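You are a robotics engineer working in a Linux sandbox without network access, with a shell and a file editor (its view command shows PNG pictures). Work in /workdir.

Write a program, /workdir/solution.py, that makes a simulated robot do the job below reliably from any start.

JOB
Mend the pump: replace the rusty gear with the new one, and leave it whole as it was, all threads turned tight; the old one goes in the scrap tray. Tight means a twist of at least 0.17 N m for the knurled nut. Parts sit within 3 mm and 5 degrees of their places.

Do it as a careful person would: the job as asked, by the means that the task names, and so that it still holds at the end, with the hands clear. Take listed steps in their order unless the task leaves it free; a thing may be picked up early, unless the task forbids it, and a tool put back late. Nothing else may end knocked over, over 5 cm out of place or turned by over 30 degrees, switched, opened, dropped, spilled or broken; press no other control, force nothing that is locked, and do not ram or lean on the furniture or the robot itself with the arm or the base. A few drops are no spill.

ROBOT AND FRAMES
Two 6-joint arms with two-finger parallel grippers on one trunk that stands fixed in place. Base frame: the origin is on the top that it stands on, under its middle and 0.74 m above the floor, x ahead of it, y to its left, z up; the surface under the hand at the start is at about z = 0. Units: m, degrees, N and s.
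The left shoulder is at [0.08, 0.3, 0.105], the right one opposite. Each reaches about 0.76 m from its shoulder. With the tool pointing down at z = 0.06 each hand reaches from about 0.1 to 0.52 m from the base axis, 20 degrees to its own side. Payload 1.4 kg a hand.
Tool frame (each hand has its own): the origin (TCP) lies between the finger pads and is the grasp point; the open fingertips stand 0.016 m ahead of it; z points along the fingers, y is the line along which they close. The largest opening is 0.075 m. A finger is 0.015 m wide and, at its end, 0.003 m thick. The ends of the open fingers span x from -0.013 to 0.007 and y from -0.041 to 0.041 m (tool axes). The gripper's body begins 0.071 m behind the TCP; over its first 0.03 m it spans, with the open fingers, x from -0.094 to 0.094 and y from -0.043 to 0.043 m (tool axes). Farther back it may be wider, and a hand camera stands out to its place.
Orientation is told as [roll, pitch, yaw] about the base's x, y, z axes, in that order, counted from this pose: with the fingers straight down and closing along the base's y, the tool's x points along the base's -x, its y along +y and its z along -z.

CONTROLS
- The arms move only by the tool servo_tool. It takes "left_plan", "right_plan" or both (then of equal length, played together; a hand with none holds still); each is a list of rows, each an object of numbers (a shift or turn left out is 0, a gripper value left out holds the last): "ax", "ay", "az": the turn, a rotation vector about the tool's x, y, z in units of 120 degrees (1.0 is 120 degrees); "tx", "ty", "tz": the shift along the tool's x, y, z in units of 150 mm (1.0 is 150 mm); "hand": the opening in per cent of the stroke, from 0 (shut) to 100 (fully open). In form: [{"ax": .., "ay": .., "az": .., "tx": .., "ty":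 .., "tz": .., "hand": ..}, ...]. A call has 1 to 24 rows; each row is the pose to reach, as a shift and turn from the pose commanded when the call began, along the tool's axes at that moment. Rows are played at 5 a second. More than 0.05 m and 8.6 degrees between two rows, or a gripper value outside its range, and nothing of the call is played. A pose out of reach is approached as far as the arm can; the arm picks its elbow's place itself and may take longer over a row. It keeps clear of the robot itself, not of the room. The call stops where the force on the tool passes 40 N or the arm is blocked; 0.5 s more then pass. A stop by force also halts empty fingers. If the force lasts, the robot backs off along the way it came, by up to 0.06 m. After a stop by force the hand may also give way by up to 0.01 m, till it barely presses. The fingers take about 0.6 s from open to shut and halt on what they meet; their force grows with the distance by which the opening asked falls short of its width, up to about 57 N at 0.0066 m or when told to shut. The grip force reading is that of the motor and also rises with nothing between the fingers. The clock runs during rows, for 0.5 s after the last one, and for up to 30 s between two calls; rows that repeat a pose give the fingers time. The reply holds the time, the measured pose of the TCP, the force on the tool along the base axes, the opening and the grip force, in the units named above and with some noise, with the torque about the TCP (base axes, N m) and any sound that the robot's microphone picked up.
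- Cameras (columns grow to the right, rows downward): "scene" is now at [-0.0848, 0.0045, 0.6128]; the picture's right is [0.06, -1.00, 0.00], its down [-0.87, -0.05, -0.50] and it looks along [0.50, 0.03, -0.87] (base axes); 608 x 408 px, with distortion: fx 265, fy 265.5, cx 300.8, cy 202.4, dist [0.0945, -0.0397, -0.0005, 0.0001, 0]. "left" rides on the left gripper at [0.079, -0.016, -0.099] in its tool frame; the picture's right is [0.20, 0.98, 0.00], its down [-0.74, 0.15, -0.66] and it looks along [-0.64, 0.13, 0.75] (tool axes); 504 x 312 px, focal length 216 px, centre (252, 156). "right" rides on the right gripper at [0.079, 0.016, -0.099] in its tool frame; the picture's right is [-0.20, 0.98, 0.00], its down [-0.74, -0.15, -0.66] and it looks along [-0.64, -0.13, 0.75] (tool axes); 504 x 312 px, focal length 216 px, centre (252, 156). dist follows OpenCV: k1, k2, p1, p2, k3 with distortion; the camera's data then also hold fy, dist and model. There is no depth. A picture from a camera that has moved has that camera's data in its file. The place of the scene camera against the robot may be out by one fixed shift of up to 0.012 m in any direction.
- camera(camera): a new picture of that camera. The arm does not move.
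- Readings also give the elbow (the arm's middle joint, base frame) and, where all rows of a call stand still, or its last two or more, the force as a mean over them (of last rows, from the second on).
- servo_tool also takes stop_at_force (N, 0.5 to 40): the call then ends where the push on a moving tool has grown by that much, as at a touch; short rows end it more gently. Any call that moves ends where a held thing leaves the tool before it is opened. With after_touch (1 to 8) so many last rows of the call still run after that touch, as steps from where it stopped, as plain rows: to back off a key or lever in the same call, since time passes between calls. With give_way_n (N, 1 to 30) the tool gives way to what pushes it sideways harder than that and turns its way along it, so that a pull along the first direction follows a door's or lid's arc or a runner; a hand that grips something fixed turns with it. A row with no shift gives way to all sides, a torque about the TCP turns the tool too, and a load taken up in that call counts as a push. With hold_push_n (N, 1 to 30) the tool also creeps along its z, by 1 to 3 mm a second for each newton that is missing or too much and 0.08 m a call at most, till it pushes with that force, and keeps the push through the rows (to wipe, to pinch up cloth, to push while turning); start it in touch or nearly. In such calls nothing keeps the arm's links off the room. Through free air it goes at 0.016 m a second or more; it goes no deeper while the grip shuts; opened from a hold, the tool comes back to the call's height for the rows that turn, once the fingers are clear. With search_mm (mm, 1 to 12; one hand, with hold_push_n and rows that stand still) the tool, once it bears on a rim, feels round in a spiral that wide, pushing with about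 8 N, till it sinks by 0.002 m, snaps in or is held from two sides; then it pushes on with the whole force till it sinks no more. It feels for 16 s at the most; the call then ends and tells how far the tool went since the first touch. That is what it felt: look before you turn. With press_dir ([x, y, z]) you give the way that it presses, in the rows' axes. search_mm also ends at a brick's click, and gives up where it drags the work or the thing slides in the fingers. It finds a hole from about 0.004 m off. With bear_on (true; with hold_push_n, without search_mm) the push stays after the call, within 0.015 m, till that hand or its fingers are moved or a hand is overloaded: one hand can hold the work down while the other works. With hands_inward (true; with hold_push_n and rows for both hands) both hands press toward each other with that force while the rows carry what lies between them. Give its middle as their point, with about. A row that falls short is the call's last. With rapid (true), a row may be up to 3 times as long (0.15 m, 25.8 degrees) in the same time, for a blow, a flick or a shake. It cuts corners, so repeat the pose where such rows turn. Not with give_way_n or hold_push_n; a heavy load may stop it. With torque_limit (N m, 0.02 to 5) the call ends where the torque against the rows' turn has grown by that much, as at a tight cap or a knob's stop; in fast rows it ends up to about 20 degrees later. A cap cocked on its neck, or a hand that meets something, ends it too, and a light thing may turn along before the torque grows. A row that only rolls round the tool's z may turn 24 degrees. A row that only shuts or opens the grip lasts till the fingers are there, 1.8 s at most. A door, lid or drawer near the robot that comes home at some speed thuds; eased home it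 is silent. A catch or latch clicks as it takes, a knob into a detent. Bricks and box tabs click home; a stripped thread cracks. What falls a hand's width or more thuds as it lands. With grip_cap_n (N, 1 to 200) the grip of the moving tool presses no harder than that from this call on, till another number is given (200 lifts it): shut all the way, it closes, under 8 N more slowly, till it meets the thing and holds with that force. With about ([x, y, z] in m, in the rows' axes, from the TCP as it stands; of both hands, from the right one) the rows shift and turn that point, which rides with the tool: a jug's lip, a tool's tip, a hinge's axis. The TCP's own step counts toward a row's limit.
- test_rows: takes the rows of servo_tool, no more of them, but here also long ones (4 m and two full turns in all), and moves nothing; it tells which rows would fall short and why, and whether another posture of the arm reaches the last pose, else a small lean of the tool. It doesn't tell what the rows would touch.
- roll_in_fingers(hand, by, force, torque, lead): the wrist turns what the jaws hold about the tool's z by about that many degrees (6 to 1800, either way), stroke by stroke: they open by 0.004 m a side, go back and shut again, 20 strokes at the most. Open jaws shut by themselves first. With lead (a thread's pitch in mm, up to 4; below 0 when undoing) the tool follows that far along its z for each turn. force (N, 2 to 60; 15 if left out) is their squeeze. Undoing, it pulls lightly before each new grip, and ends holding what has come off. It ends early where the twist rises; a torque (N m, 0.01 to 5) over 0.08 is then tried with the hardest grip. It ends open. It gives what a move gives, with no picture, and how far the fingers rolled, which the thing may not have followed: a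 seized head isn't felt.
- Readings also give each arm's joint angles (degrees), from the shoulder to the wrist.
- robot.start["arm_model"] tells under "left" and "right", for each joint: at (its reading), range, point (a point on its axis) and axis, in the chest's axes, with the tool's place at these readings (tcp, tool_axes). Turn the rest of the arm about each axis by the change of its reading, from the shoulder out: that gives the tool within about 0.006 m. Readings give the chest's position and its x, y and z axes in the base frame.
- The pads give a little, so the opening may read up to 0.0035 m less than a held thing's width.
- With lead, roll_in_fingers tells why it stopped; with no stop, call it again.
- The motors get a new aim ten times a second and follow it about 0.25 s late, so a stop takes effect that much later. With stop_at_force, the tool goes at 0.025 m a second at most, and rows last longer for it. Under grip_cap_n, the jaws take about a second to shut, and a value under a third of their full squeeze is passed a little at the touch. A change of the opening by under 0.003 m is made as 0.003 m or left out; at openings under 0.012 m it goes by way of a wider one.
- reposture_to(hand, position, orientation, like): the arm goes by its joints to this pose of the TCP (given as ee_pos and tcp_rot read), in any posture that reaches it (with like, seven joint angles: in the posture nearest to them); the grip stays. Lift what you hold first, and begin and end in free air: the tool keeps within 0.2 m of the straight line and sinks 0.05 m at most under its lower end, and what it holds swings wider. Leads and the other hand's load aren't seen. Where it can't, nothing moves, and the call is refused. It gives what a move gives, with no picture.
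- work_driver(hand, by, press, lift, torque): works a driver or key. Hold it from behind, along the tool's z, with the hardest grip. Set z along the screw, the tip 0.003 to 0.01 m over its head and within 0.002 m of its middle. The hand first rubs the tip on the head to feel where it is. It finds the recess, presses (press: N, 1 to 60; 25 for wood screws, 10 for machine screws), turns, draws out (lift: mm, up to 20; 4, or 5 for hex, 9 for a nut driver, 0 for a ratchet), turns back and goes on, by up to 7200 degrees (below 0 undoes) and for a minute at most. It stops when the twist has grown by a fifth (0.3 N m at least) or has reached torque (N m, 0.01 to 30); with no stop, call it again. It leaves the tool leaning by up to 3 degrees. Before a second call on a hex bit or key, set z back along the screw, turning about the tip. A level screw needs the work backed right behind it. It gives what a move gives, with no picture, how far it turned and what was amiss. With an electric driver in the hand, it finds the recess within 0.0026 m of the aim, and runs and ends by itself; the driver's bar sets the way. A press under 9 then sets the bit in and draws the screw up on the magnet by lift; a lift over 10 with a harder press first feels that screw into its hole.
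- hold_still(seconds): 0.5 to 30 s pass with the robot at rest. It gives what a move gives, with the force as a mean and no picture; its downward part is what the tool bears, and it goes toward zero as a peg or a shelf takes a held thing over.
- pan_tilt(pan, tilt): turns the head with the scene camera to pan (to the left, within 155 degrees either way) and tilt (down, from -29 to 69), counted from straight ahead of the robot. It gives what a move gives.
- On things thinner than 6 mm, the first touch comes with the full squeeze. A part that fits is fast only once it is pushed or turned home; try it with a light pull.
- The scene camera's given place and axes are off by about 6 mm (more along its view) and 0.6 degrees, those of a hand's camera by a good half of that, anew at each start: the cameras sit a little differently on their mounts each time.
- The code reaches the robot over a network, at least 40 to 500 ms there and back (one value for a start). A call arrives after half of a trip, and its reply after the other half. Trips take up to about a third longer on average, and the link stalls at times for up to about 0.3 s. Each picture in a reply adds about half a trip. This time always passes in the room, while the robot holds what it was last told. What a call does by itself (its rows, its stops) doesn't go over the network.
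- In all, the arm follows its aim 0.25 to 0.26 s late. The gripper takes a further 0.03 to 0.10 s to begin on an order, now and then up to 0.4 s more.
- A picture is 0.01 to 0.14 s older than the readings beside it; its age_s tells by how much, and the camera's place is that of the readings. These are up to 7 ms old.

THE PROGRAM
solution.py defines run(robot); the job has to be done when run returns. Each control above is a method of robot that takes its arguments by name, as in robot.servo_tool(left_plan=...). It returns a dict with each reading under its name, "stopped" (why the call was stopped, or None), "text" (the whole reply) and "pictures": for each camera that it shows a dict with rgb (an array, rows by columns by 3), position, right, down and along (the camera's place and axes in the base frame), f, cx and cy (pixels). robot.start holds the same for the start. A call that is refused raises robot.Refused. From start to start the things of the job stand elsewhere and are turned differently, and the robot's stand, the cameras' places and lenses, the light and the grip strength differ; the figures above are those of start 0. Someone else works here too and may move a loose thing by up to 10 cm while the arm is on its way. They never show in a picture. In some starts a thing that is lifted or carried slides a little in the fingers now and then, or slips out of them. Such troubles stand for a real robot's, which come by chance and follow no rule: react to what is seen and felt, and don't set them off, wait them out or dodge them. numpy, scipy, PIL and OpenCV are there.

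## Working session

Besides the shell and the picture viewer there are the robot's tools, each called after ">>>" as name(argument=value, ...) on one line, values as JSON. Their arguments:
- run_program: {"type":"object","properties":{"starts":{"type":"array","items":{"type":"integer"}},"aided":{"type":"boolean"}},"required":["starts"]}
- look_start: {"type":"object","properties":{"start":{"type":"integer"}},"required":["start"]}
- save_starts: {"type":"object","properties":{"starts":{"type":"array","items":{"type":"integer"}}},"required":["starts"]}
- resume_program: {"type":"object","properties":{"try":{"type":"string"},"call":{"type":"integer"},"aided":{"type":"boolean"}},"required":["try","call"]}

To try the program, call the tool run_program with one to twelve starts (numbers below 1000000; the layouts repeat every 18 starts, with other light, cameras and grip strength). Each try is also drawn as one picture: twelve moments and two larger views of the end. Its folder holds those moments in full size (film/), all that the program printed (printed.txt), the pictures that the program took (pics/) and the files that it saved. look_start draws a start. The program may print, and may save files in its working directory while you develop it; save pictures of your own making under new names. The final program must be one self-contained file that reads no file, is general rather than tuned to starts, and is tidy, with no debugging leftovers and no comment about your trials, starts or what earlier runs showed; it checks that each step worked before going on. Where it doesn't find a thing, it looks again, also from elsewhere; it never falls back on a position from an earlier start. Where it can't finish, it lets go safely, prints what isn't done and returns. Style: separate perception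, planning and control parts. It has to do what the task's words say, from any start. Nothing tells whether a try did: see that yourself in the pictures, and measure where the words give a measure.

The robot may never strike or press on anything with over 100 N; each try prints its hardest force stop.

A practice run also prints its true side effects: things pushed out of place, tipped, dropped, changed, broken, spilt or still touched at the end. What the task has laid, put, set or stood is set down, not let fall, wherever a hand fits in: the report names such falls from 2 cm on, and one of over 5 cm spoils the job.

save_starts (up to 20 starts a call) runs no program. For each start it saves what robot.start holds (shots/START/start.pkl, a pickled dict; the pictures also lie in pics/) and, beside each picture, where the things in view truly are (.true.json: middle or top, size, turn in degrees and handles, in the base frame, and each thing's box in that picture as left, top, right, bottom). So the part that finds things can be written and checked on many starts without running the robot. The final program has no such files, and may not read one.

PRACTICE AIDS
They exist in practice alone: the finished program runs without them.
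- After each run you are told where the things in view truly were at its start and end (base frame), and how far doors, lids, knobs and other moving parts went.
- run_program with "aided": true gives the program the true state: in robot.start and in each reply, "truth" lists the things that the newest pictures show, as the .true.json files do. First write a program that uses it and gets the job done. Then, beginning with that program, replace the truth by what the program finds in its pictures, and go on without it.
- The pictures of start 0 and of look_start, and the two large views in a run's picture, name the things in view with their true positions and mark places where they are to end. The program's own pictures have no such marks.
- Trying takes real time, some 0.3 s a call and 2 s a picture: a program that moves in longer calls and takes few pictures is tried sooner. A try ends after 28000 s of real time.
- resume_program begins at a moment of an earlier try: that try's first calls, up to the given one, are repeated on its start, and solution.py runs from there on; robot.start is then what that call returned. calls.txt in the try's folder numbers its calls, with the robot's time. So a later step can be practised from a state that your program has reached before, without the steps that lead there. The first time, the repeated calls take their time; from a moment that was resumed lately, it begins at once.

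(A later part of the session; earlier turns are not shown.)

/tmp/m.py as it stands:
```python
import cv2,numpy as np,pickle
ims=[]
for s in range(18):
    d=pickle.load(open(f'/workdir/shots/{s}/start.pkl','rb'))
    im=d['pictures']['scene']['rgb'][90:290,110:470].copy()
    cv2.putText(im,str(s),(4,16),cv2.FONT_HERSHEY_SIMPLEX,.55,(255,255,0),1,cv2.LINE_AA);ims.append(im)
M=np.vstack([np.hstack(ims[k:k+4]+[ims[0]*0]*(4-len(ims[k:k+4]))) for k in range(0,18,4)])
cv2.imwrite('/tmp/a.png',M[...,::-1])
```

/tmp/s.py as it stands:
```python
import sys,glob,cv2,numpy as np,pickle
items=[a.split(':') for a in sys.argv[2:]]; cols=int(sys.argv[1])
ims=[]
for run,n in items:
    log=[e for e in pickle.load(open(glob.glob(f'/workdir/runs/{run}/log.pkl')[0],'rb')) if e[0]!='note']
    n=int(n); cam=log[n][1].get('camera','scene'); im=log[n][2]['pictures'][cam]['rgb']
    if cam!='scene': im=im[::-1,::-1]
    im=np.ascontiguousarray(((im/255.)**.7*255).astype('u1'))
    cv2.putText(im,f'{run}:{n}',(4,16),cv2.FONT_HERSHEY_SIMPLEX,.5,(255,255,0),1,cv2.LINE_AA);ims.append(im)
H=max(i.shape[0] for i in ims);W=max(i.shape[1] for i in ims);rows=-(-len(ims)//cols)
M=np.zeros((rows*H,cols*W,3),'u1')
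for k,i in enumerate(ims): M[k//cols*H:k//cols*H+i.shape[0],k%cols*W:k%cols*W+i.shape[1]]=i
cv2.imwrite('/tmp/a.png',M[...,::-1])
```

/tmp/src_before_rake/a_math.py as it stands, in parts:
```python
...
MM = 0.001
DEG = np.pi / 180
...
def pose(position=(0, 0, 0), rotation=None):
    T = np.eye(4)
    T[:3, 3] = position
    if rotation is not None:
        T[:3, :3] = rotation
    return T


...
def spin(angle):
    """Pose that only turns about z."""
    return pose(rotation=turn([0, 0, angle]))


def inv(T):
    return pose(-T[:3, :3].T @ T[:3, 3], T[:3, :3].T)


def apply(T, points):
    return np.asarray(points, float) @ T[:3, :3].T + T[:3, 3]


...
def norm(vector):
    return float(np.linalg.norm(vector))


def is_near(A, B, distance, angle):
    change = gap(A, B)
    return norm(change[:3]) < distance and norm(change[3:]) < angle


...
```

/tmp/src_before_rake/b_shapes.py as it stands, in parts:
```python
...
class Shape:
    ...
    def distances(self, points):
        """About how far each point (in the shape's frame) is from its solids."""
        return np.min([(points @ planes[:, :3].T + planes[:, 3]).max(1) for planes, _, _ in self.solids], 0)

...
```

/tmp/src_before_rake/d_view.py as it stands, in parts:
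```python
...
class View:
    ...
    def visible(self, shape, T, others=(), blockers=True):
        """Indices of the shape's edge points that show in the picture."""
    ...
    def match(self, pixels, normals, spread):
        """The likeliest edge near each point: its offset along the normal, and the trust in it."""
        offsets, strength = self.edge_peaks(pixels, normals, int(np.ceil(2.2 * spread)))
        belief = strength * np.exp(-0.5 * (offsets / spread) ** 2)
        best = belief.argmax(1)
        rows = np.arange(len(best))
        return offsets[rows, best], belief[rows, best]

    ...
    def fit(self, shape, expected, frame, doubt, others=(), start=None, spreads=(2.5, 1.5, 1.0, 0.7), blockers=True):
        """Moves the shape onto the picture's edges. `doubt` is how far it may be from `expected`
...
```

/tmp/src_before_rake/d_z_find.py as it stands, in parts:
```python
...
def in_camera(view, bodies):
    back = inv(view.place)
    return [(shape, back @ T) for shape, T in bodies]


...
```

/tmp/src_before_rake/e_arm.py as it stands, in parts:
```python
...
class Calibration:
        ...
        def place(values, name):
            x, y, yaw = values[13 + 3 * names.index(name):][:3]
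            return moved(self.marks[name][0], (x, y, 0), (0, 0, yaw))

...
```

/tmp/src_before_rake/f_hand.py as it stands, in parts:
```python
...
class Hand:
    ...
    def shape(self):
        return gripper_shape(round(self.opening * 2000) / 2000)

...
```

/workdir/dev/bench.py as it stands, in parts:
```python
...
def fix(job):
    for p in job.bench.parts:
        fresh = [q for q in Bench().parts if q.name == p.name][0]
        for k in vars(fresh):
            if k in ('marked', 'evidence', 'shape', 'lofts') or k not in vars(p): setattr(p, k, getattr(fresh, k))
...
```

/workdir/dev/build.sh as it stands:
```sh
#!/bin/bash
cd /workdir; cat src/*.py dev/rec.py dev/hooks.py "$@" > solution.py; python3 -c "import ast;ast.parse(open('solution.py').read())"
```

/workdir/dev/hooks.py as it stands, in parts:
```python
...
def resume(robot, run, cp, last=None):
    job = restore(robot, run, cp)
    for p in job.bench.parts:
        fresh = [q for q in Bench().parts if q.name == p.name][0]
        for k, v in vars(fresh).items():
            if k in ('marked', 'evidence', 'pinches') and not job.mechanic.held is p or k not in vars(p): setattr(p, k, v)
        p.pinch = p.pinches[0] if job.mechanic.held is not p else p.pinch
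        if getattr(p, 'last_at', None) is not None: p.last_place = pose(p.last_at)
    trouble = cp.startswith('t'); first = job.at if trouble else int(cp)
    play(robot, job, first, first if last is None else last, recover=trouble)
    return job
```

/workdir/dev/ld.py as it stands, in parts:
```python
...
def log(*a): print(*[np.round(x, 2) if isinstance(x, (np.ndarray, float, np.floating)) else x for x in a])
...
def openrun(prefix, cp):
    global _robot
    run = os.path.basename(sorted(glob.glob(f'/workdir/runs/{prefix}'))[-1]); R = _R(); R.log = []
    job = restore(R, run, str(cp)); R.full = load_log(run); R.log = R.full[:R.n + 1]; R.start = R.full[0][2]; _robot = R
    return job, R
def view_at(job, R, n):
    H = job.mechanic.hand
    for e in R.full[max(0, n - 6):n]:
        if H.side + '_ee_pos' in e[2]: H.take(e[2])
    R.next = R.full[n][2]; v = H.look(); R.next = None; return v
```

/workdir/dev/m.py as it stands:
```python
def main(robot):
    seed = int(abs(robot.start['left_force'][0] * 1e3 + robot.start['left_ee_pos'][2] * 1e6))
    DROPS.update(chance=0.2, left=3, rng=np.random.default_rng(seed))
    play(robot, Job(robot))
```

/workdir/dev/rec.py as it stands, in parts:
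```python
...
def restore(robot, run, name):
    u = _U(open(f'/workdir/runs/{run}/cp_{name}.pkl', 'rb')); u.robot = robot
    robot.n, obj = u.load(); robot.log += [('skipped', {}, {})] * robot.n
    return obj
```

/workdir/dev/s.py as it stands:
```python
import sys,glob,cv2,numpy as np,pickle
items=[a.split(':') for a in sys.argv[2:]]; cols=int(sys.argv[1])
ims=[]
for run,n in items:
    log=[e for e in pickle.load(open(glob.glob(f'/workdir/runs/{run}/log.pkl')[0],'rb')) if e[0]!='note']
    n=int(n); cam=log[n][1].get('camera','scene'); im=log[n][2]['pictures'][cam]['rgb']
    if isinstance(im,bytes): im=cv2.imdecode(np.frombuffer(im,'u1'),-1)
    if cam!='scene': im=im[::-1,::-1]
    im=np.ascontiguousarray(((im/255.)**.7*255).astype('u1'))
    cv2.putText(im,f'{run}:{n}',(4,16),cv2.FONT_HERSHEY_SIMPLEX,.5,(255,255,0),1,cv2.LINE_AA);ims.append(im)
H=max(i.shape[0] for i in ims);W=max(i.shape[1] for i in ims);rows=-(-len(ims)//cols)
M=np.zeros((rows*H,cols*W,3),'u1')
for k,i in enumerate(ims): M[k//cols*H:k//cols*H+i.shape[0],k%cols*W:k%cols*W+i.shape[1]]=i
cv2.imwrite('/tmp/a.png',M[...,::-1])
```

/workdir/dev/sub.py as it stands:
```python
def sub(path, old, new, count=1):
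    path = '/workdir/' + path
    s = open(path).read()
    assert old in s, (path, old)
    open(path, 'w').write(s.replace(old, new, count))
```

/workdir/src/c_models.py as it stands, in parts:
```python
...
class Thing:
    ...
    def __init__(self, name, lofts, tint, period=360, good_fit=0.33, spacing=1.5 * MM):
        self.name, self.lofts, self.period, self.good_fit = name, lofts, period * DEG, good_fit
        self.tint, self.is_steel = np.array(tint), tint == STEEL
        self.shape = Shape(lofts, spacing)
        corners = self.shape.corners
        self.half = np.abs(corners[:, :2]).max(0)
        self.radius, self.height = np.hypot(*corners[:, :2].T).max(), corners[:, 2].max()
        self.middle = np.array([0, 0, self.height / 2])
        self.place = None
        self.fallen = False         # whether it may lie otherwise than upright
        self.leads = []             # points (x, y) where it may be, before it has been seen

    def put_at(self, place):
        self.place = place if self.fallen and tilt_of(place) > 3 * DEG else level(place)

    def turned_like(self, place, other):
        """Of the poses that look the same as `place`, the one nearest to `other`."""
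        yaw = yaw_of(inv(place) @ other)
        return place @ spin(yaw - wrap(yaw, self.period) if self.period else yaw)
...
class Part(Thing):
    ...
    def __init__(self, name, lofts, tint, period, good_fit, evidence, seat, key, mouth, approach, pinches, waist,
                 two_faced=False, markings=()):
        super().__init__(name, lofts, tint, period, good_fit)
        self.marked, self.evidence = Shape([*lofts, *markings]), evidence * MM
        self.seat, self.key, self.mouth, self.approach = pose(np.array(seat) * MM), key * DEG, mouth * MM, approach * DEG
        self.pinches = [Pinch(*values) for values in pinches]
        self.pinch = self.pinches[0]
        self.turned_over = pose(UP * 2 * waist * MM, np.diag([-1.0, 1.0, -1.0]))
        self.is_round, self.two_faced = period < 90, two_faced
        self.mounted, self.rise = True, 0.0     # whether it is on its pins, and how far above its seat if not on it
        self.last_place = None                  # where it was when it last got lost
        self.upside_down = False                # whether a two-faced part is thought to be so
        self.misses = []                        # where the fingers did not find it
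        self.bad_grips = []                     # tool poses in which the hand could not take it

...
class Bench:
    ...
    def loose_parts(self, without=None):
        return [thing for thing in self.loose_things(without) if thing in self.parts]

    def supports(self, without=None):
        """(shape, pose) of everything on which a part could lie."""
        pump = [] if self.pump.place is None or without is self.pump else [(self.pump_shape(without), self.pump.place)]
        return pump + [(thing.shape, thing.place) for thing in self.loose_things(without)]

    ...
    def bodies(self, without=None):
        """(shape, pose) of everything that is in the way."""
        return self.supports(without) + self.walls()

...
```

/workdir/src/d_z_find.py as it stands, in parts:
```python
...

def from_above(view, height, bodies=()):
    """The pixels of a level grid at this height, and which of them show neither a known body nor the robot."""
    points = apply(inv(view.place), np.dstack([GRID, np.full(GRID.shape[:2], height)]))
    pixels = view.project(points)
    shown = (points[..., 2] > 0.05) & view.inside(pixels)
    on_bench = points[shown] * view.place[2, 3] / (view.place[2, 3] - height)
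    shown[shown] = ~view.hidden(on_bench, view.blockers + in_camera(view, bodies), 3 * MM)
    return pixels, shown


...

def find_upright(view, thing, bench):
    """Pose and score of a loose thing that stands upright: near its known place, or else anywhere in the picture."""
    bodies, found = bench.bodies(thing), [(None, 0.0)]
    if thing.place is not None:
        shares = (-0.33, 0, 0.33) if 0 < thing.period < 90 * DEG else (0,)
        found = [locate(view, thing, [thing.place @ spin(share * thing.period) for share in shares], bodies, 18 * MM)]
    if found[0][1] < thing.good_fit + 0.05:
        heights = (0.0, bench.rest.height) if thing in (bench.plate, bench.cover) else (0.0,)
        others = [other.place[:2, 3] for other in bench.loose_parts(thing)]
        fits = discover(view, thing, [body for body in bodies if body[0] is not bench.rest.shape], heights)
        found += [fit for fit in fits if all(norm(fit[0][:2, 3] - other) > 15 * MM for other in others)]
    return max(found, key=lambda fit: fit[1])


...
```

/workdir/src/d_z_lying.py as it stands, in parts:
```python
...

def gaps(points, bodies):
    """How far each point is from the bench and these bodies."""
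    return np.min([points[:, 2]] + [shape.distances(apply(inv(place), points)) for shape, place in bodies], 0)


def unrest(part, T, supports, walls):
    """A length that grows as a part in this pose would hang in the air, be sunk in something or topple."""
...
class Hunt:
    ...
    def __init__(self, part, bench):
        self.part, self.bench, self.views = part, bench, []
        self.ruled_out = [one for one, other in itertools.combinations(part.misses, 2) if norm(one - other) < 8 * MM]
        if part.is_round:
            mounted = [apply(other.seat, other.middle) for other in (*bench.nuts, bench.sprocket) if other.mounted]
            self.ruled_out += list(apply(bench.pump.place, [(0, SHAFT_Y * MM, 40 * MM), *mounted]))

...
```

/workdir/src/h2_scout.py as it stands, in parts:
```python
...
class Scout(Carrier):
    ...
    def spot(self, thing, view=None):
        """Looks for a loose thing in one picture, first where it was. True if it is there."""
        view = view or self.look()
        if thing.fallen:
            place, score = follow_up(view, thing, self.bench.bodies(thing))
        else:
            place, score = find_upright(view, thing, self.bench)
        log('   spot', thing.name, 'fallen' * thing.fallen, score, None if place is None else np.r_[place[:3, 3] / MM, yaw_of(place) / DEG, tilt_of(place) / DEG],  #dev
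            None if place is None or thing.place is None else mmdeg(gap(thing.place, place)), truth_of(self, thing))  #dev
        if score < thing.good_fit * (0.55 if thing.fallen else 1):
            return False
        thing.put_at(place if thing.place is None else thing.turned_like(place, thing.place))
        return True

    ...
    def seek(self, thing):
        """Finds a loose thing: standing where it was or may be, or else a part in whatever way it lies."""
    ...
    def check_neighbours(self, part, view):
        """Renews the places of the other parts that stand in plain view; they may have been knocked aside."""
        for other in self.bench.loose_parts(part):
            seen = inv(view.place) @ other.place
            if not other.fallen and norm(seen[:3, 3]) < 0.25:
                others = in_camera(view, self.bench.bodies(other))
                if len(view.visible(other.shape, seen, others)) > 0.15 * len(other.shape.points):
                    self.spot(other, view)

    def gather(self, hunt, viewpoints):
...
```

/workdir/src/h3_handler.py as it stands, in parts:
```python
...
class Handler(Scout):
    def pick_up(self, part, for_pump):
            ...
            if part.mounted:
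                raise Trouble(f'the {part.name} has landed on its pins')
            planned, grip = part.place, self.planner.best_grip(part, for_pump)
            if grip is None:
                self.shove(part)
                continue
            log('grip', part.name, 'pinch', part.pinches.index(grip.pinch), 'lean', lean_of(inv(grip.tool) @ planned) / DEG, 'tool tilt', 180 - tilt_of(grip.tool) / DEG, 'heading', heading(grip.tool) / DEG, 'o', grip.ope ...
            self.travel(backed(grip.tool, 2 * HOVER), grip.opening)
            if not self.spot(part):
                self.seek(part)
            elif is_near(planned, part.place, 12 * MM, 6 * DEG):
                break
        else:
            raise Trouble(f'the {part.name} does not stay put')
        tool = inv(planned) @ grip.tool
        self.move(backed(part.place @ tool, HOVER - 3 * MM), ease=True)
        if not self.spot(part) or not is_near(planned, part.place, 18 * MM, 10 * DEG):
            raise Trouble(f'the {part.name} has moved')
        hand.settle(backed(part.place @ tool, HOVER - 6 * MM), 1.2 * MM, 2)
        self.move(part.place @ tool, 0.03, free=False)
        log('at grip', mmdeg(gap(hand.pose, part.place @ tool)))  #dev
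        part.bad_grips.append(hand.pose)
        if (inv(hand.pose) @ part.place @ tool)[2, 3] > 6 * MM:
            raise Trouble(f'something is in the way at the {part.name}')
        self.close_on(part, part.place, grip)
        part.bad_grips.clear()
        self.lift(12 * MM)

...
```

```bash
cd /workdir && cat src/d_view.py | sed -n 60,232p; python3 dev/s.py 2 045_start53:407 045_start53:409 045_start53:391 045_start53:399
```

```text
        values = cv2.remap(image, grid, None, cv2.INTER_LINEAR, borderMode=cv2.BORDER_REPLICATE)
        return values.reshape(pixels.shape[:-1] + image.shape[2:])

    def hidden(self, points, bodies, grow):
        result = np.zeros(len(points), bool)
        for shape, T in bodies:
            back = inv(T)
            result |= shape.hides(back[:3, 3], apply(back, points), grow)
        return result

    def visible(self, shape, T, others=(), blockers=True):
        """Indices of the shape's edge points that show in the picture."""
        eye = inv(T)[:3, 3]
        front = np.einsum('ikj,ij->ik', shape.faces, eye - shape.points) > 0
        index = np.flatnonzero((front[:, 0] != front[:, 1]) | (shape.crease & front[:, 0]))
        points = apply(T, shape.points[index])
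        keep = (points[:, 2] > 0.02) & self.inside(self.project(points))
        index, points = index[keep], points[keep]
        hidden = self.hidden(points, [(shape, T), *others], -0.25 * MM)
        if blockers:
            hidden |= self.hidden(points, self.blockers, 1.0 * MM)
        return index[~hidden]

    def outline(self, shape, T, index):
        """Points, pixels, edge normals in the picture and weights (edge length in pixels)."""
        points = apply(T, shape.points[index])
        pixels = self.project(points)
        run = self.project(points + shape.steps[index] @ T[:3, :3].T) - pixels
        length = np.maximum(np.hypot(*run.T), 1e-6)
        normals = np.c_[run[:, 1], -run[:, 0]] / length[:, None]
        return points, pixels, normals, np.minimum(length, 3) * shape.weights[index]

    def edge_peaks(self, pixels, normals, reach):
        """Along each normal: offsets (px) and strengths (0 to 1) of the changes of tone."""
        offsets = np.arange(-reach - 2, reach + 3, dtype=float)
        line = pixels[:, None] + offsets[None, :, None] * normals[:, None]
        along = np.c_[-normals[:, 1], normals[:, 0]][:, None] * 0.8
        before, after = self.sample(self.tones, line - along), self.sample(self.tones, line + along)
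        tones = (before + after) / 2
        across = np.linalg.norm(tones[:, 2:] - tones[:, :-2], axis=2) / 2
        lengthwise = np.linalg.norm(after - before, axis=2)[:, 2:-2] / 1.6
        low, mid, high = across[:, :-2], across[:, 1:-1], across[:, 2:]
        peak = (mid >= low) & (mid > high)
        shift = np.where(peak, 0.5 * (low - high) / np.minimum(low - 2 * mid + high, -1e-9), 0)
        square = mid ** 2 / (mid ** 2 + lengthwise ** 2 + 1e-9)
        return offsets[2:-2] + shift, peak * mid ** 2 / (mid ** 2 + 0.04 ** 2) * square ** 3

    def match(self, pixels, normals, spread):
        """The likeliest edge near each point: its offset along the normal, and the trust in it."""
        offsets, strength = self.edge_peaks(pixels, normals, int(np.ceil(2.2 * spread)))
        belief = strength * np.exp(-0.5 * (offsets / spread) ** 2)
        best = belief.argmax(1)
        rows = np.arange(len(best))
        return offsets[rows, best], belief[rows, best]

    def slopes(self, points, pixels, normals, frame):
        """How far each point moves along its normal for a shift and turn of the body in `frame`."""
        flat = points[:, :2] / points[:, 2:]
        scaled = normals * self.focal
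        pull = np.c_[scaled, -(scaled * flat).sum(1)] / points[:, 2:]
        return np.c_[pull @ frame[:3, :3], np.cross(points - frame[:3, 3], pull) @ frame[:3, :3]]

    @cached_property
    def gradients(self):
        """The products xx, yy and xy of the tones' slopes."""
        dx = cv2.Sobel(self.tones, -1, 1, 0, scale=0.125)
        dy = cv2.Sobel(self.tones, -1, 0, 1, scale=0.125)
        return (dx * dx).sum(2), (dy * dy).sum(2), (dx * dy).sum(2)

    @cached_property
    def grain(self):
        """Like the gradients, but all clear edges count alike."""
        xx, yy, xy = self.gradients
        return cv2.GaussianBlur(np.dstack([xx, yy, xy]) / (xx + yy + 0.06 ** 2)[..., None], (0, 0), 1.2)

    def edge_maps(self, blur):
        """Edge strength for each of eight directions, spread out by so many pixels, with a blank border."""
        if blur not in self.maps:
            xx, yy, xy = self.gradients
            energy = xx + yy + 1e-9
            maps = []
            for angle in np.arange(8) * np.pi / 8:
                c, s = np.cos(angle), np.sin(angle)
                share = (c * c * xx + 2 * c * s * xy + s * s * yy) / energy
                strength = (share ** 6 * energy / (energy + 0.05 ** 2)).astype(np.float32)
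                maps.append(cv2.GaussianBlur(strength, (0, 0), blur))
            maps = np.array(maps)
            self.maps[blur] = np.pad(maps - 0.6 * maps.mean(0), ((0, 0), (FARTHEST, FARTHEST), (FARTHEST, FARTHEST)))
        return self.maps[blur]

    def sweep(self, shape, T, reach, others=(), blur=1.2, count=3, blockers=True):
        """Slides the shape over the picture by up to `reach` pixels; returns the best (score, pixel shift)."""
        index = self.visible(shape, T, others, blockers)
        if len(index) < 8:
            return []
        _, pixels, normals, weights = self.outline(shape, T, index[::1 + len(index) // 400])
        kind = np.round(np.arctan2(normals[:, 1], normals[:, 0]) / (np.pi / 8)).astype(int) % 8
        reach = min(reach, FARTHEST)
        maps, size = self.edge_maps(blur)[:, FARTHEST - reach:, FARTHEST - reach:], 2 * reach + 1
        total = np.zeros((size, size), np.float32)
        weights = weights * np.sqrt(len(index) / len(weights) / weights.sum())
        for (u, v), k, weight in zip(np.round(pixels).astype(int).tolist(), kind.tolist(), weights.tolist()):
            total += weight * maps[k, v:v + size, u:u + size]
        rows, columns = np.nonzero(total >= cv2.dilate(total, np.ones((7, 7), np.uint8)))
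        order = np.argsort(-total[rows, columns])[:count]
        return [(float(total[rows[k], columns[k]]), np.array([columns[k], rows[k]]) - reach) for k in order]

    def score(self, shape, T, index):
        """The share of the shape's visible outline that has an edge under it."""
        if len(index) < 8:
            return 0.0
        _, pixels, normals, weights = self.outline(shape, T, index)
        return float(self.match(pixels, normals, 0.8)[1] @ weights / weights.sum())

    def silhouette(self, bodies):
        """1 for the pixels that show these bodies."""
        mask = np.zeros((self.height, self.width), np.uint8)
        for shape, T in bodies:
            for loft in shape.lofts:
                corners = apply(T, loft.rings.reshape(-1, 3))
                if loft.hides and corners[:, 2].min() > 5 * MM:
                    cv2.fillConvexPoly(mask, cv2.convexHull(np.round(self.project(corners)).astype(np.int32)), 1)
        return mask

    def tint_of(self, shape, T):
        """The (red, yellow) that shows inside the shape's outline; None if it is hidden."""
        mask = cv2.erode(self.silhouette([(shape, T)]) & (1 - self.silhouette(self.blockers)), np.ones((3, 3)))
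        return np.median(self.colours[mask > 0], 0)[:2] if mask.sum() > 20 else None

    def pull(self, shape, T, index, frame, spread):
        """Normal equations for the shift and turn in `frame` that brings the shape's points onto edges."""
        if len(index) < 8:
            return np.zeros((6, 6)), np.zeros(6)
        points, pixels, normals, weights = self.outline(shape, T, index)
        offsets, trust = self.match(pixels, normals, spread)
        slopes = self.slopes(points, pixels, normals, frame)
        weighted = slopes.T * (trust * weights / (EDGE_PIXELS * spread ** 2))
        return weighted @ slopes, weighted @ offsets

    def fit(self, shape, expected, frame, doubt, others=(), start=None, spreads=(2.5, 1.5, 1.0, 0.7), blockers=True):
        """Moves the shape onto the picture's edges. `doubt` is how far it may be from `expected`
        (shifts along, and turns about, the axes of `frame`). Returns its pose and score."""
        T = expected if start is None else start
        change = inv(frame) @ T @ inv(expected) @ frame
        twist = np.r_[change[:3, 3], turn_vector(change[:3, :3])]
        index = []
        for stage, spread in enumerate(spreads):
            if stage % 2 == 0:
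                index = self.visible(shape, T, others, blockers)
            for _ in range(3):
                stiffness, force = self.pull(shape, T, index, pose(apply(frame, twist[:3]), frame[:3, :3]), spread)
                twist = twist + np.linalg.solve(stiffness + np.diag(doubt ** -2.0), force - twist / doubt ** 2)
                T = frame @ twist_pose(twist) @ inv(frame) @ expected
        return T, self.score(shape, T, index)

    def search(self, shape, guesses, reach, fitter, others=(), blur=1.5, tries=3, blockers=True):
        """Sweeps each guessed pose over the picture and refines the best hits with fitter(T, pixel shift)."""
        hits = [(score, k, shift) for k, T in enumerate(guesses)
                for score, shift in self.sweep(shape, T, reach, others, blur, 2, blockers)]
        hits.sort(key=lambda hit: -hit[0])
        fits = [fitter(guesses[k], shift) for _, k, shift in hits[:tries]]
        return max(fits, key=lambda fit: fit[1], default=(guesses[0], 0.0))

    def swung(self, T, shift, anchor=(0, 0, 0)):
        """The pose swung round the camera so that its anchor point moves by `shift` pixels."""
        point = apply(T, anchor)
        return pose(rotation=turn(np.cross(unit(point), unit(self.rays(self.project(point) + shift))))) @ T

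    def slid(self, T, shift, normal, anchor=(0, 0, 0)):
        """The pose slid in a plane so that its anchor point moves by `shift` pixels."""
        point = apply(T, anchor)
        ray = self.rays(self.project(point) + shift)
        return moved(T, ray * (point @ normal) / (ray @ normal) - point)
```

View /tmp/a.png

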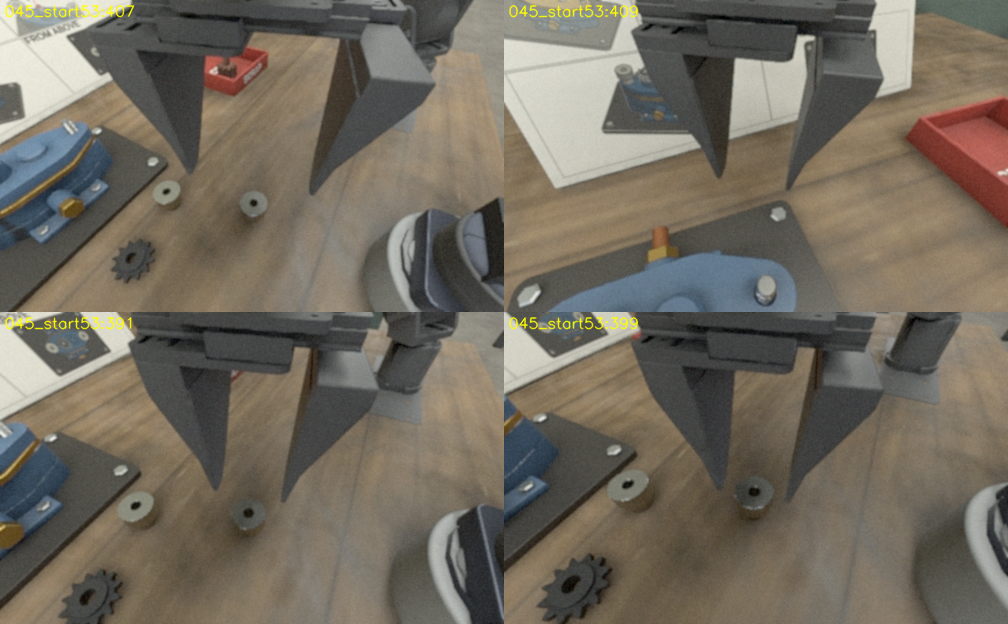

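```bash
cd /workdir && cat dev/sub.py && python3 - <<'EOF'
exec(open('/workdir/dev/sub.py').read())
sub('src/d_z_lying.py', '''def gaps(points, bodies):
    """How far each point is from the bench and these bodies."""
    return np.min([points[:, 2]] + [shape.distances(apply(inv(place), points)) for shape, place in bodies], 0)


''', '')
sub('src/d_z_find.py', '''def from_above(view,''', '''def gaps(points, bodies):
    """How far each point is from the bench and these bodies."""
    return np.min([points[:, 2]] + [shape.distances(apply(inv(place), points)) for shape, place in bodies], 0)


def from_above(view,''')
sub('src/d_z_find.py', '''def find_upright(view, thing, bench):''', '''def in_plain_view(view, part, place, bench):
    shown = view.visible(part.shape, inv(view.place) @ place, in_camera(view, bench.bodies(part)))
    return len(shown) > 0.15 * len(part.shape.points)


def could_stand(view, thing, place, bench):
    """Whether there is room for the thing in this pose, and, if it is small, the picture shows enough of it to tell."""
    foot = np.r_[place[:2, 3], max(place[2, 3], 0) + 4 * MM]
    taken = thing.ruled_out + [other.place[:3, 3] for other in bench.loose_parts(thing)]
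    return (all(norm((foot - point)[:2]) > 15 * MM for point in taken) and gaps(foot[None], bench.supports(thing))[0] > 0
            and (thing.radius > 30 * MM or in_plain_view(view, thing, place, bench)))


def find_upright(view, thing, bench):''')
sub('src/d_z_find.py', '''        others = [other.place[:2, 3] for other in bench.loose_parts(thing)]
''', '')
sub('src/d_z_find.py', '''if all(norm(fit[0][:2, 3] - other) > 15 * MM for other in others)]''', '''if could_stand(view, thing, fit[0], bench)]''')
sub('src/c_models.py', '''        self.leads = []             # points (x, y) where it may be, before it has been seen
''', '''        self.leads = []             # points (x, y) where it may be, before it has been seen
        self.misses = []            # points where it seemed to be, but the hand did not find it

    @property
    def ruled_out(self):
        """The points where it has been missed twice."""
        return [one for one, other in itertools.combinations(self.misses, 2) if norm(one - other) < 8 * MM]
''')
sub('src/c_models.py', '''        self.misses = []                        # where the fingers did not find it
''', '')
sub('src/d_z_lying.py', '''        self.part, self.bench, self.views = part, bench, []
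        self.ruled_out = [one for one, other in itertools.combinations(part.misses, 2) if norm(one - other) < 8 * MM]
''', '''        self.part, self.bench, self.views, self.ruled_out = part, bench, [], part.ruled_out
''')
sub('src/h2_scout.py', '''        if score < thing.good_fit * (0.55 if thing.fallen else 1):
            return False''', '''        unmoved = place is not None and thing.place is not None and is_near(place, thing.place, 7 * MM, np.pi)
        if score < thing.good_fit * (0.55 if thing.fallen else 0.75 if unmoved else 1):
            return False''')
sub('src/h2_scout.py', '''            seen = inv(view.place) @ other.place
            if not other.fallen and norm(seen[:3, 3]) < 0.25:
                others = in_camera(view, self.bench.bodies(other))
                if len(view.visible(other.shape, seen, others)) > 0.15 * len(other.shape.points):
                    self.spot(other, view)
''', '''            if (not other.fallen and norm((other.place - view.place)[:3, 3]) < 0.25
                    and in_plain_view(view, other, other.place, self.bench)):
                self.spot(other, view)
''')
sub('src/h3_handler.py', '''            if not self.spot(part):
                self.seek(part)
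            elif is_near(planned''', '''            if not self.spot(part):
                part.misses.append(apply(planned, part.middle))
                self.seek(part)
            elif is_near(planned''')
EOF
grep -n "def is_near" -A6 src/a_math.py; sed -n 1,60p src/d_view.py | grep -n "def \|class"; sed -n 1,40p dev/bench.py
```

```text
def sub(path, old, new, count=1):
    path = '/workdir/' + path
    s = open(path).read()
    assert old in s, (path, old)
    open(path, 'w').write(s.replace(old, new, count))
83:def is_near(A, B, distance, angle):
84-    change = gap(A, B)
85-    return norm(change[:3]) < distance and norm(change[3:]) < angle
86-
87-
88-def angle_between(first, second):
89-    return np.arccos(np.clip(first @ second, -1, 1))
11:class View:
14:    def __init__(self, picture, wood=None):
33:    def find_wood(self):
39:    def project(self, points):
46:    def rays(self, pixels):
54:    def inside(self, pixels, border=3):
57:    def sample(self, image, pixels):
"""Offline benchmark of Hunt.identify on all logged close looks."""
exec(open('/workdir/dev/ld.py').read())
import re, time
def fix(job):
    for p in job.bench.parts:
        fresh = [q for q in Bench().parts if q.name == p.name][0]
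        for k in vars(fresh):
            if k in ('marked', 'evidence', 'shape', 'lofts') or k not in vars(p): setattr(p, k, getattr(fresh, k))
def cases(pattern, name):
    for f in sorted(glob.glob(f'/workdir/runs/{pattern}/log.txt')):
        run = f.split('/')[-2]; cp = None; views = []; count = 0
        for l in open(f):
            w = l.split()
            if len(w) < 3: continue
            if w[1] == 'CHECKPOINT': cp = w[2]; views = []
            if 'hunt view' in l: views.append(int(w[0])); truth = l
            if w[1] == 'CLOSE' and name in l:
                part = ' '.join(w[2:]).split(' [')[0].rsplit(' ', 1)[0]; worth = float(' '.join(w[2:]).split(' [')[0].rsplit(' ', 1)[1])
                point = np.array(re.search(r'\[([^\]]*)\]', l).group(1).split(), float) * MM
                T = [np.array(m, float) for m in re.findall(r'\((-?\d+),(-?\d+),(-?\d+) y(-?\d+) t(\d+)\)', truth)]
                count += 1
                if count <= 6: yield run, cp, part, views[-6:], point, worth, T
def evaluate(pattern, name, only=None):
    cache = {}
    for run, cp, pname, calls, point, old, truths in cases(pattern, name):
        if (run, cp) not in cache: cache = {(run, cp): openrun(run, cp)}
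        job, R = cache[run, cp]; fix(job); M = job.mechanic; B = M.bench
        part = [p for p in B.parts if p.name == pname][0]; part.mounted = False; part.misses = []
        near = [t for t in truths if np.hypot(*(t[:2] - point[:2] / MM)) < 28]
        if only is not None and bool(near) != only: continue
        hunt = Hunt(part, B)
        for n in calls:
            view = view_at(job, R, n); T, score = M.fit_pump(view); B.pump.place = B.pump_mean
            if score > 0.42: view.place = B.pump.place @ inv(T)
            hunt.add(view)
        t = time.time(); w, T = hunt.identify(point)
        tilt = tilt_of(T) / DEG; tt = near[0][4] if near else None
        err = None if tt is None else min(abs(tilt - tt), abs(180 - tilt - tt) if part.two_faced else 999)
        print(f'{run}:{calls[-1]} {pname} old {old:.2f} new {w:.2f} tilt {tilt:.0f} true {tt}', 'FALSE' if tt is None else 'BAD' if err > 10 else '', f'{time.time() - t:.1f}s', flush=True)
if len(sys.argv) > 2: evaluate(sys.argv[1], sys.argv[2])
```

```bash
cd /workdir && python3 - <<'EOF'
exec(open('/workdir/dev/sub.py').read())
sub('src/h2_scout.py', "is_near(place, thing.place, 7 * MM, np.pi)", "norm((place - thing.place)[:3, 3]) < 7 * MM")
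sub('src/h3_handler.py', '''        part.bad_grips.clear()
''', '''        part.bad_grips, part.misses = [], []
''')
EOF
cat dev/ld.py; cat > /tmp/pv.py <<'EOF'
import sys; A=sys.argv[1:]; sys.argv=sys.argv[:1]
exec(open('/workdir/dev/bench.py').read())
for f in sorted(sum((glob.glob(f'/workdir/runs/{p}/log.txt') for p in A), [])):
    run=f.split('/')[-2]
    if run=='043_start50': continue
    cp=None; out=[]
    for l in open(f):
        w=l.split()
        if len(w)>2 and w[1]=='CHECKPOINT': cp=w[2]
        m = re.match(r'(\d+)\s+spot (new gear|sprocket|first nut|second nut)\s+(-?[\d.]+) \[([^\]]*)\] (\[[^\]]*\]|None)', l)
        if m and (m[5]=='None' or np.hypot(*np.array(m[5][1:-1].split(),float)[:2])>15) and float(m[3])>0.3 and len(out)<4: out.append((cp,int(m[1]),m[2],float(m[3]),np.array(m[4].split(),float)))
    for cp,n,name,score,p in out:
        job,R=openrun(run,cp); fix(job); B=job.bench; job.mechanic.held=None
        for t in (B.tray,B.rest): t.misses=[]
        part=[q for q in B.parts if q.name==name][0]; view=view_at(job,R,n); place=pose(p[:3]*MM)@spin(p[3]*DEG)
        share=len(view.visible(part.shape, inv(view.place)@place, in_camera(view,B.bodies(part))))/len(part.shape.points)
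        print(run,n,name,score,p[:3].round(),'share %.2f'%share, could_stand(view,part,place,B),flush=True)
EOF
(OMP_NUM_THREADS=1 python3 /tmp/pv.py "037*" "045*" > /tmp/p1.txt 2>&1 & OMP_NUM_THREADS=1 python3 /tmp/pv.py "043*" "028*" > /tmp/p2.txt 2>&1; wait); cat /tmp/p1.txt /tmp/p2.txt
```

```text
import os,sys,glob,pickle
_cwd=os.getcwd(); os.chdir('/tmp')
__name__='__ld__'
exec(compile(open('/workdir/solution.py').read(),'solution','exec'))
os.chdir(_cwd)
_src=open('/workdir/dev/vis.py').read(); exec(_src[_src.index('def draw'):_src.index('def read_pose')])
def log(*a): print(*[np.round(x, 2) if isinstance(x, (np.ndarray, float, np.floating)) else x for x in a])
def load_log(run):
    out = []
    for a, b, r in pickle.load(open(f'/workdir/runs/{run}/log.pkl', 'rb')):
        if a == 'note': continue
        for p in (r.get('pictures') or {}).values():
            if isinstance(p['rgb'], bytes): p['rgb'] = cv2.imdecode(np.frombuffer(p['rgb'], 'u1'), cv2.IMREAD_UNCHANGED)
        out.append((a, b, r))
    return out
class Diverged(BaseException): pass
class _R:
    """Replays a log."""
    class Refused(Exception): pass
    next = None; stop = 10 ** 9
    def __getattr__(s, name):
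        def g(**kw):
            if s.next is not None: return s.next
            s.n += 1
            if s.n > s.stop or s.n >= len(s.full) or s.full[s.n][0] != name: raise Diverged(f'{s.n} {name}')
            s.log = s.full[:s.n + 1]; return s.full[s.n][2]
        return g
def checkpoint(*a): pass
def openrun(prefix, cp):
    global _robot
    run = os.path.basename(sorted(glob.glob(f'/workdir/runs/{prefix}'))[-1]); R = _R(); R.log = []
    job = restore(R, run, str(cp)); R.full = load_log(run); R.log = R.full[:R.n + 1]; R.start = R.full[0][2]; _robot = R
    return job, R
def view_at(job, R, n):
    H = job.mechanic.hand
    for e in R.full[max(0, n - 6):n]:
        if H.side + '_ee_pos' in e[2]: H.take(e[2])
    R.next = R.full[n][2]; v = H.look(); R.next = None; return v
Traceback (most recent call last):
  File "/tmp/pv.py", line 17, in <module>
    print(run,n,name,score,p[:3].round(),'share %.2f'%share, could_stand(view,part,place,B),flush=True)
                                                             ^^^^^^^^^^^
NameError: name 'could_stand' is not defined
Traceback (most recent call last):
  File "/tmp/pv.py", line 17, in <module>
    print(run,n,name,score,p[:3].round(),'share %.2f'%share, could_stand(view,part,place,B),flush=True)
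                                                             ^^^^^^^^^^^
NameError: name 'could_stand' is not defined
```

```bash
cd /workdir && cat > dev/r.py <<'EOF'
def main(robot):
    resume(robot, '043_start53', 't2', 15)
EOF
python3 - <<'EOF'
exec(open('/workdir/dev/sub.py').read())
sub('dev/hooks.py', "    job = restore(robot, run, cp)\n", "    job = restore(robot, run, cp)\n    for t in (job.bench.tray, job.bench.rest): t.misses = []\n")
EOF
dev/build.sh dev/r.py; (OMP_NUM_THREADS=1 python3 /tmp/pv.py "037*" "045*" > /tmp/p1.txt 2>&1 & OMP_NUM_THREADS=1 python3 /tmp/pv.py "043*" "028*" > /tmp/p2.txt 2>&1; wait); cat /tmp/p1.txt /tmp/p2.txt
```

```text
037_start32 14 new gear 0.4 [197.  39.   0.] share 0.37 True
037_start33 13 new gear 0.48 [234. -54.   0.] share 0.36 True
037_start34 13 new gear 0.47 [228. 131.   0.] share 0.36 True
037_start35 13 new gear 0.42 [285. -58.   1.] share 0.39 True
037_start36 13 new gear 0.36 [ 229. -101.    1.] share 0.37 True
037_start37 13 new gear 0.47 [433. 150.  -0.] share 0.36 True
037_start38 13 new gear 0.5 [367.   7.   0.] share 0.36 True
037_start39 13 new gear 0.54 [251.  20.  -0.] share 0.37 True
037_start40 13 new gear 0.46 [414. 122.  -0.] share 0.37 True
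037_start41 14 new gear 0.5 [258. 239.  -0.] share 0.37 True
037_start41 460 first nut 0.72 [151.  67.   0.] share 0.12 False
037_start42 13 new gear 0.5 [282. -26.  -0.] share 0.37 True
037_start43 13 new gear 0.46 [371. 101.  -0.] share 0.38 True
045_start53 407 first nut 0.63 [403.  33.  -0.] share 0.05 False
045_start53 537 first nut 0.6 [408.  47.   1.] share 0.02 False
045_start53 548 first nut 0.54 [416.  60.   1.] share 0.03 False
045_start53 566 first nut 0.59 [418.  65.   1.] share 0.04 False
028_start0 13 new gear 0.38 [ 226. -102.    1.] share 0.36 True
028_start10 13 new gear 0.5 [292.  14.   0.] share 0.37 True
028_start12 15 new gear 0.44 [215.  22.   0.] share 0.38 True
028_start13 13 new gear 0.45 [241. -49.   0.] share 0.38 True
028_start15 13 new gear 0.49 [241. -51.   0.] share 0.38 True
028_start15 324 second nut 0.72 [225. 236.  -0.] share 0.22 True
028_start16 14 new gear 0.52 [231. 133.   0.] share 0.36 True
028_start19 13 new gear 0.51 [434. 153.  -0.] share 0.36 True
028_start4 13 new gear 0.45 [410. 115.  -0.] share 0.36 True
028_start5 14 new gear 0.49 [259. 238.  -0.] share 0.36 True
028_start6 13 new gear 0.5 [284. -25.  -0.] share 0.37 True
028_start7 13 new gear 0.54 [373. 108.  -1.] share 0.38 True
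028_start9 13 new gear 0.45 [ 291. -155.    0.] share 0.36 True
028_start9 404 sprocket 0.53 [180.  -1.   0.] share 0.13 False
043_start18 13 new gear 0.44 [240. -95.   0.] share 0.38 True
043_start18 617 sprocket 0.59 [170. 138.   1.] share 0.50 True
043_start19 13 new gear 0.51 [434. 153.  -0.] share 0.36 True
043_start44 13 new gear 0.47 [284. 274.  -0.] share 0.36 True
043_start45 13 new gear 0.47 [ 279. -162.    0.] share 0.35 True
043_start46 15 new gear 0.43 [293.  14.   0.] share 0.37 True
043_start46 315 first nut 0.61 [264.  -1.  -0.] share 0.25 True
043_start47 13 new gear 0.45 [314. -42.   0.] share 0.38 True
043_start48 13 new gear 0.47 [217.  26.   0.] share 0.38 True
043_start49 13 new gear 0.43 [245. -47.   0.] share 0.37 True
043_start51 13 new gear 0.47 [240. -51.   0.] share 0.38 True
043_start52 13 new gear 0.49 [228. 130.   0.] share 0.37 True
043_start53 13 new gear 0.39 [287. -57.   0.] share 0.38 True
```

```bash
cd /workdir && python3 - <<'EOF'
exec(open('/workdir/dev/sub.py').read())
sub('src/d_z_find.py', '''def in_plain_view(view, part, place, bench):
    shown = view.visible(part.shape, inv(view.place) @ place, in_camera(view, bench.bodies(part)))
    return len(shown) > 0.15 * len(part.shape.points)
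''', '''def share_shown(view, thing, place, bench):
    """The share of the thing's edges that would show in this pose; in plain view that is a quarter to a half."""
    shown = view.visible(thing.shape, inv(view.place) @ place, in_camera(view, bench.bodies(thing)))
    return len(shown) / len(thing.shape.points)
''')
sub('src/d_z_find.py', "in_plain_view(view, thing, place, bench)))", "share_shown(view, thing, place, bench) > 0.09))")
sub('src/h2_scout.py', "in_plain_view(view, other, other.place, self.bench)):", "share_shown(view, other, other.place, self.bench) > 0.15):")
EOF
dev/build.sh dev/r.py
```

```text
(no output)
```

>>> resume_program(try="043_start53", call=284, aided=true)

```text
start 53: the program ran to its end; ended at 984 s after 227 calls; force stops 0; side effects: none; picture: runs/046_start53/film.png
truly, at the start (base frame, m): new gear middle [0.288, -0.058, 0.018], turned -115.0 degrees; brass wear plate middle [0.34, 0.1, 0.049], turned -90.0 degrees; pump cover middle [0.34, 0.1, 0.062], turned -90.0 degrees; knurled nut middle [0.34, 0.15, 0.073], turned -90.0 degrees; knurled nut middle [0.34, 0.05, 0.073], turned -90.0 degrees; drive sprocket middle [0.34, 0.115, 0.079], turned -90.0 degrees; scrap tray top [0.36, -0.21, 0.004], turned -90.0 degrees; ribbed rest middle [0.37, 0.335, 0.009], turned -90.0 degrees; scrap tray middle [0.36, -0.21, 0.015], turned -90.0 degrees; leaflet middle [0.59, -0.012, 0.133], turned -86.0 degrees
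truly, at the end (base frame, m): long drive gear middle [0.34, 0.115, 0.056], turned -91.0 degrees; brass wear plate middle [0.34, 0.1, 0.049], turned -90.0 degrees; pump cover middle [0.34, 0.1, 0.062], turned -90.0 degrees; knurled nut middle [0.34, 0.15, 0.073], turned -88.0 degrees; knurled nut middle [0.34, 0.05, 0.073], turned 86.0 degrees; drive sprocket middle [0.34, 0.115, 0.079], turned -90.0 degrees; rusty gear middle [0.332, -0.198, 0.022], turned -5.0 degrees; scrap tray top [0.36, -0.21, 0.004], turned -90.0 degrees; ribbed rest middle [0.37, 0.335, 0.009], turned -90.0 degrees; scrap tray middle [0.36, -0.21, 0.015], turned -90.0 degrees; leaflet middle [0.59, -0.012, 0.133], turned -86.0 degrees
Trying to screw on the first nut: resumed.
DONE
```

```bash
cd /workdir && dev/build.sh dev/m.py
```

```text
(no output)
```

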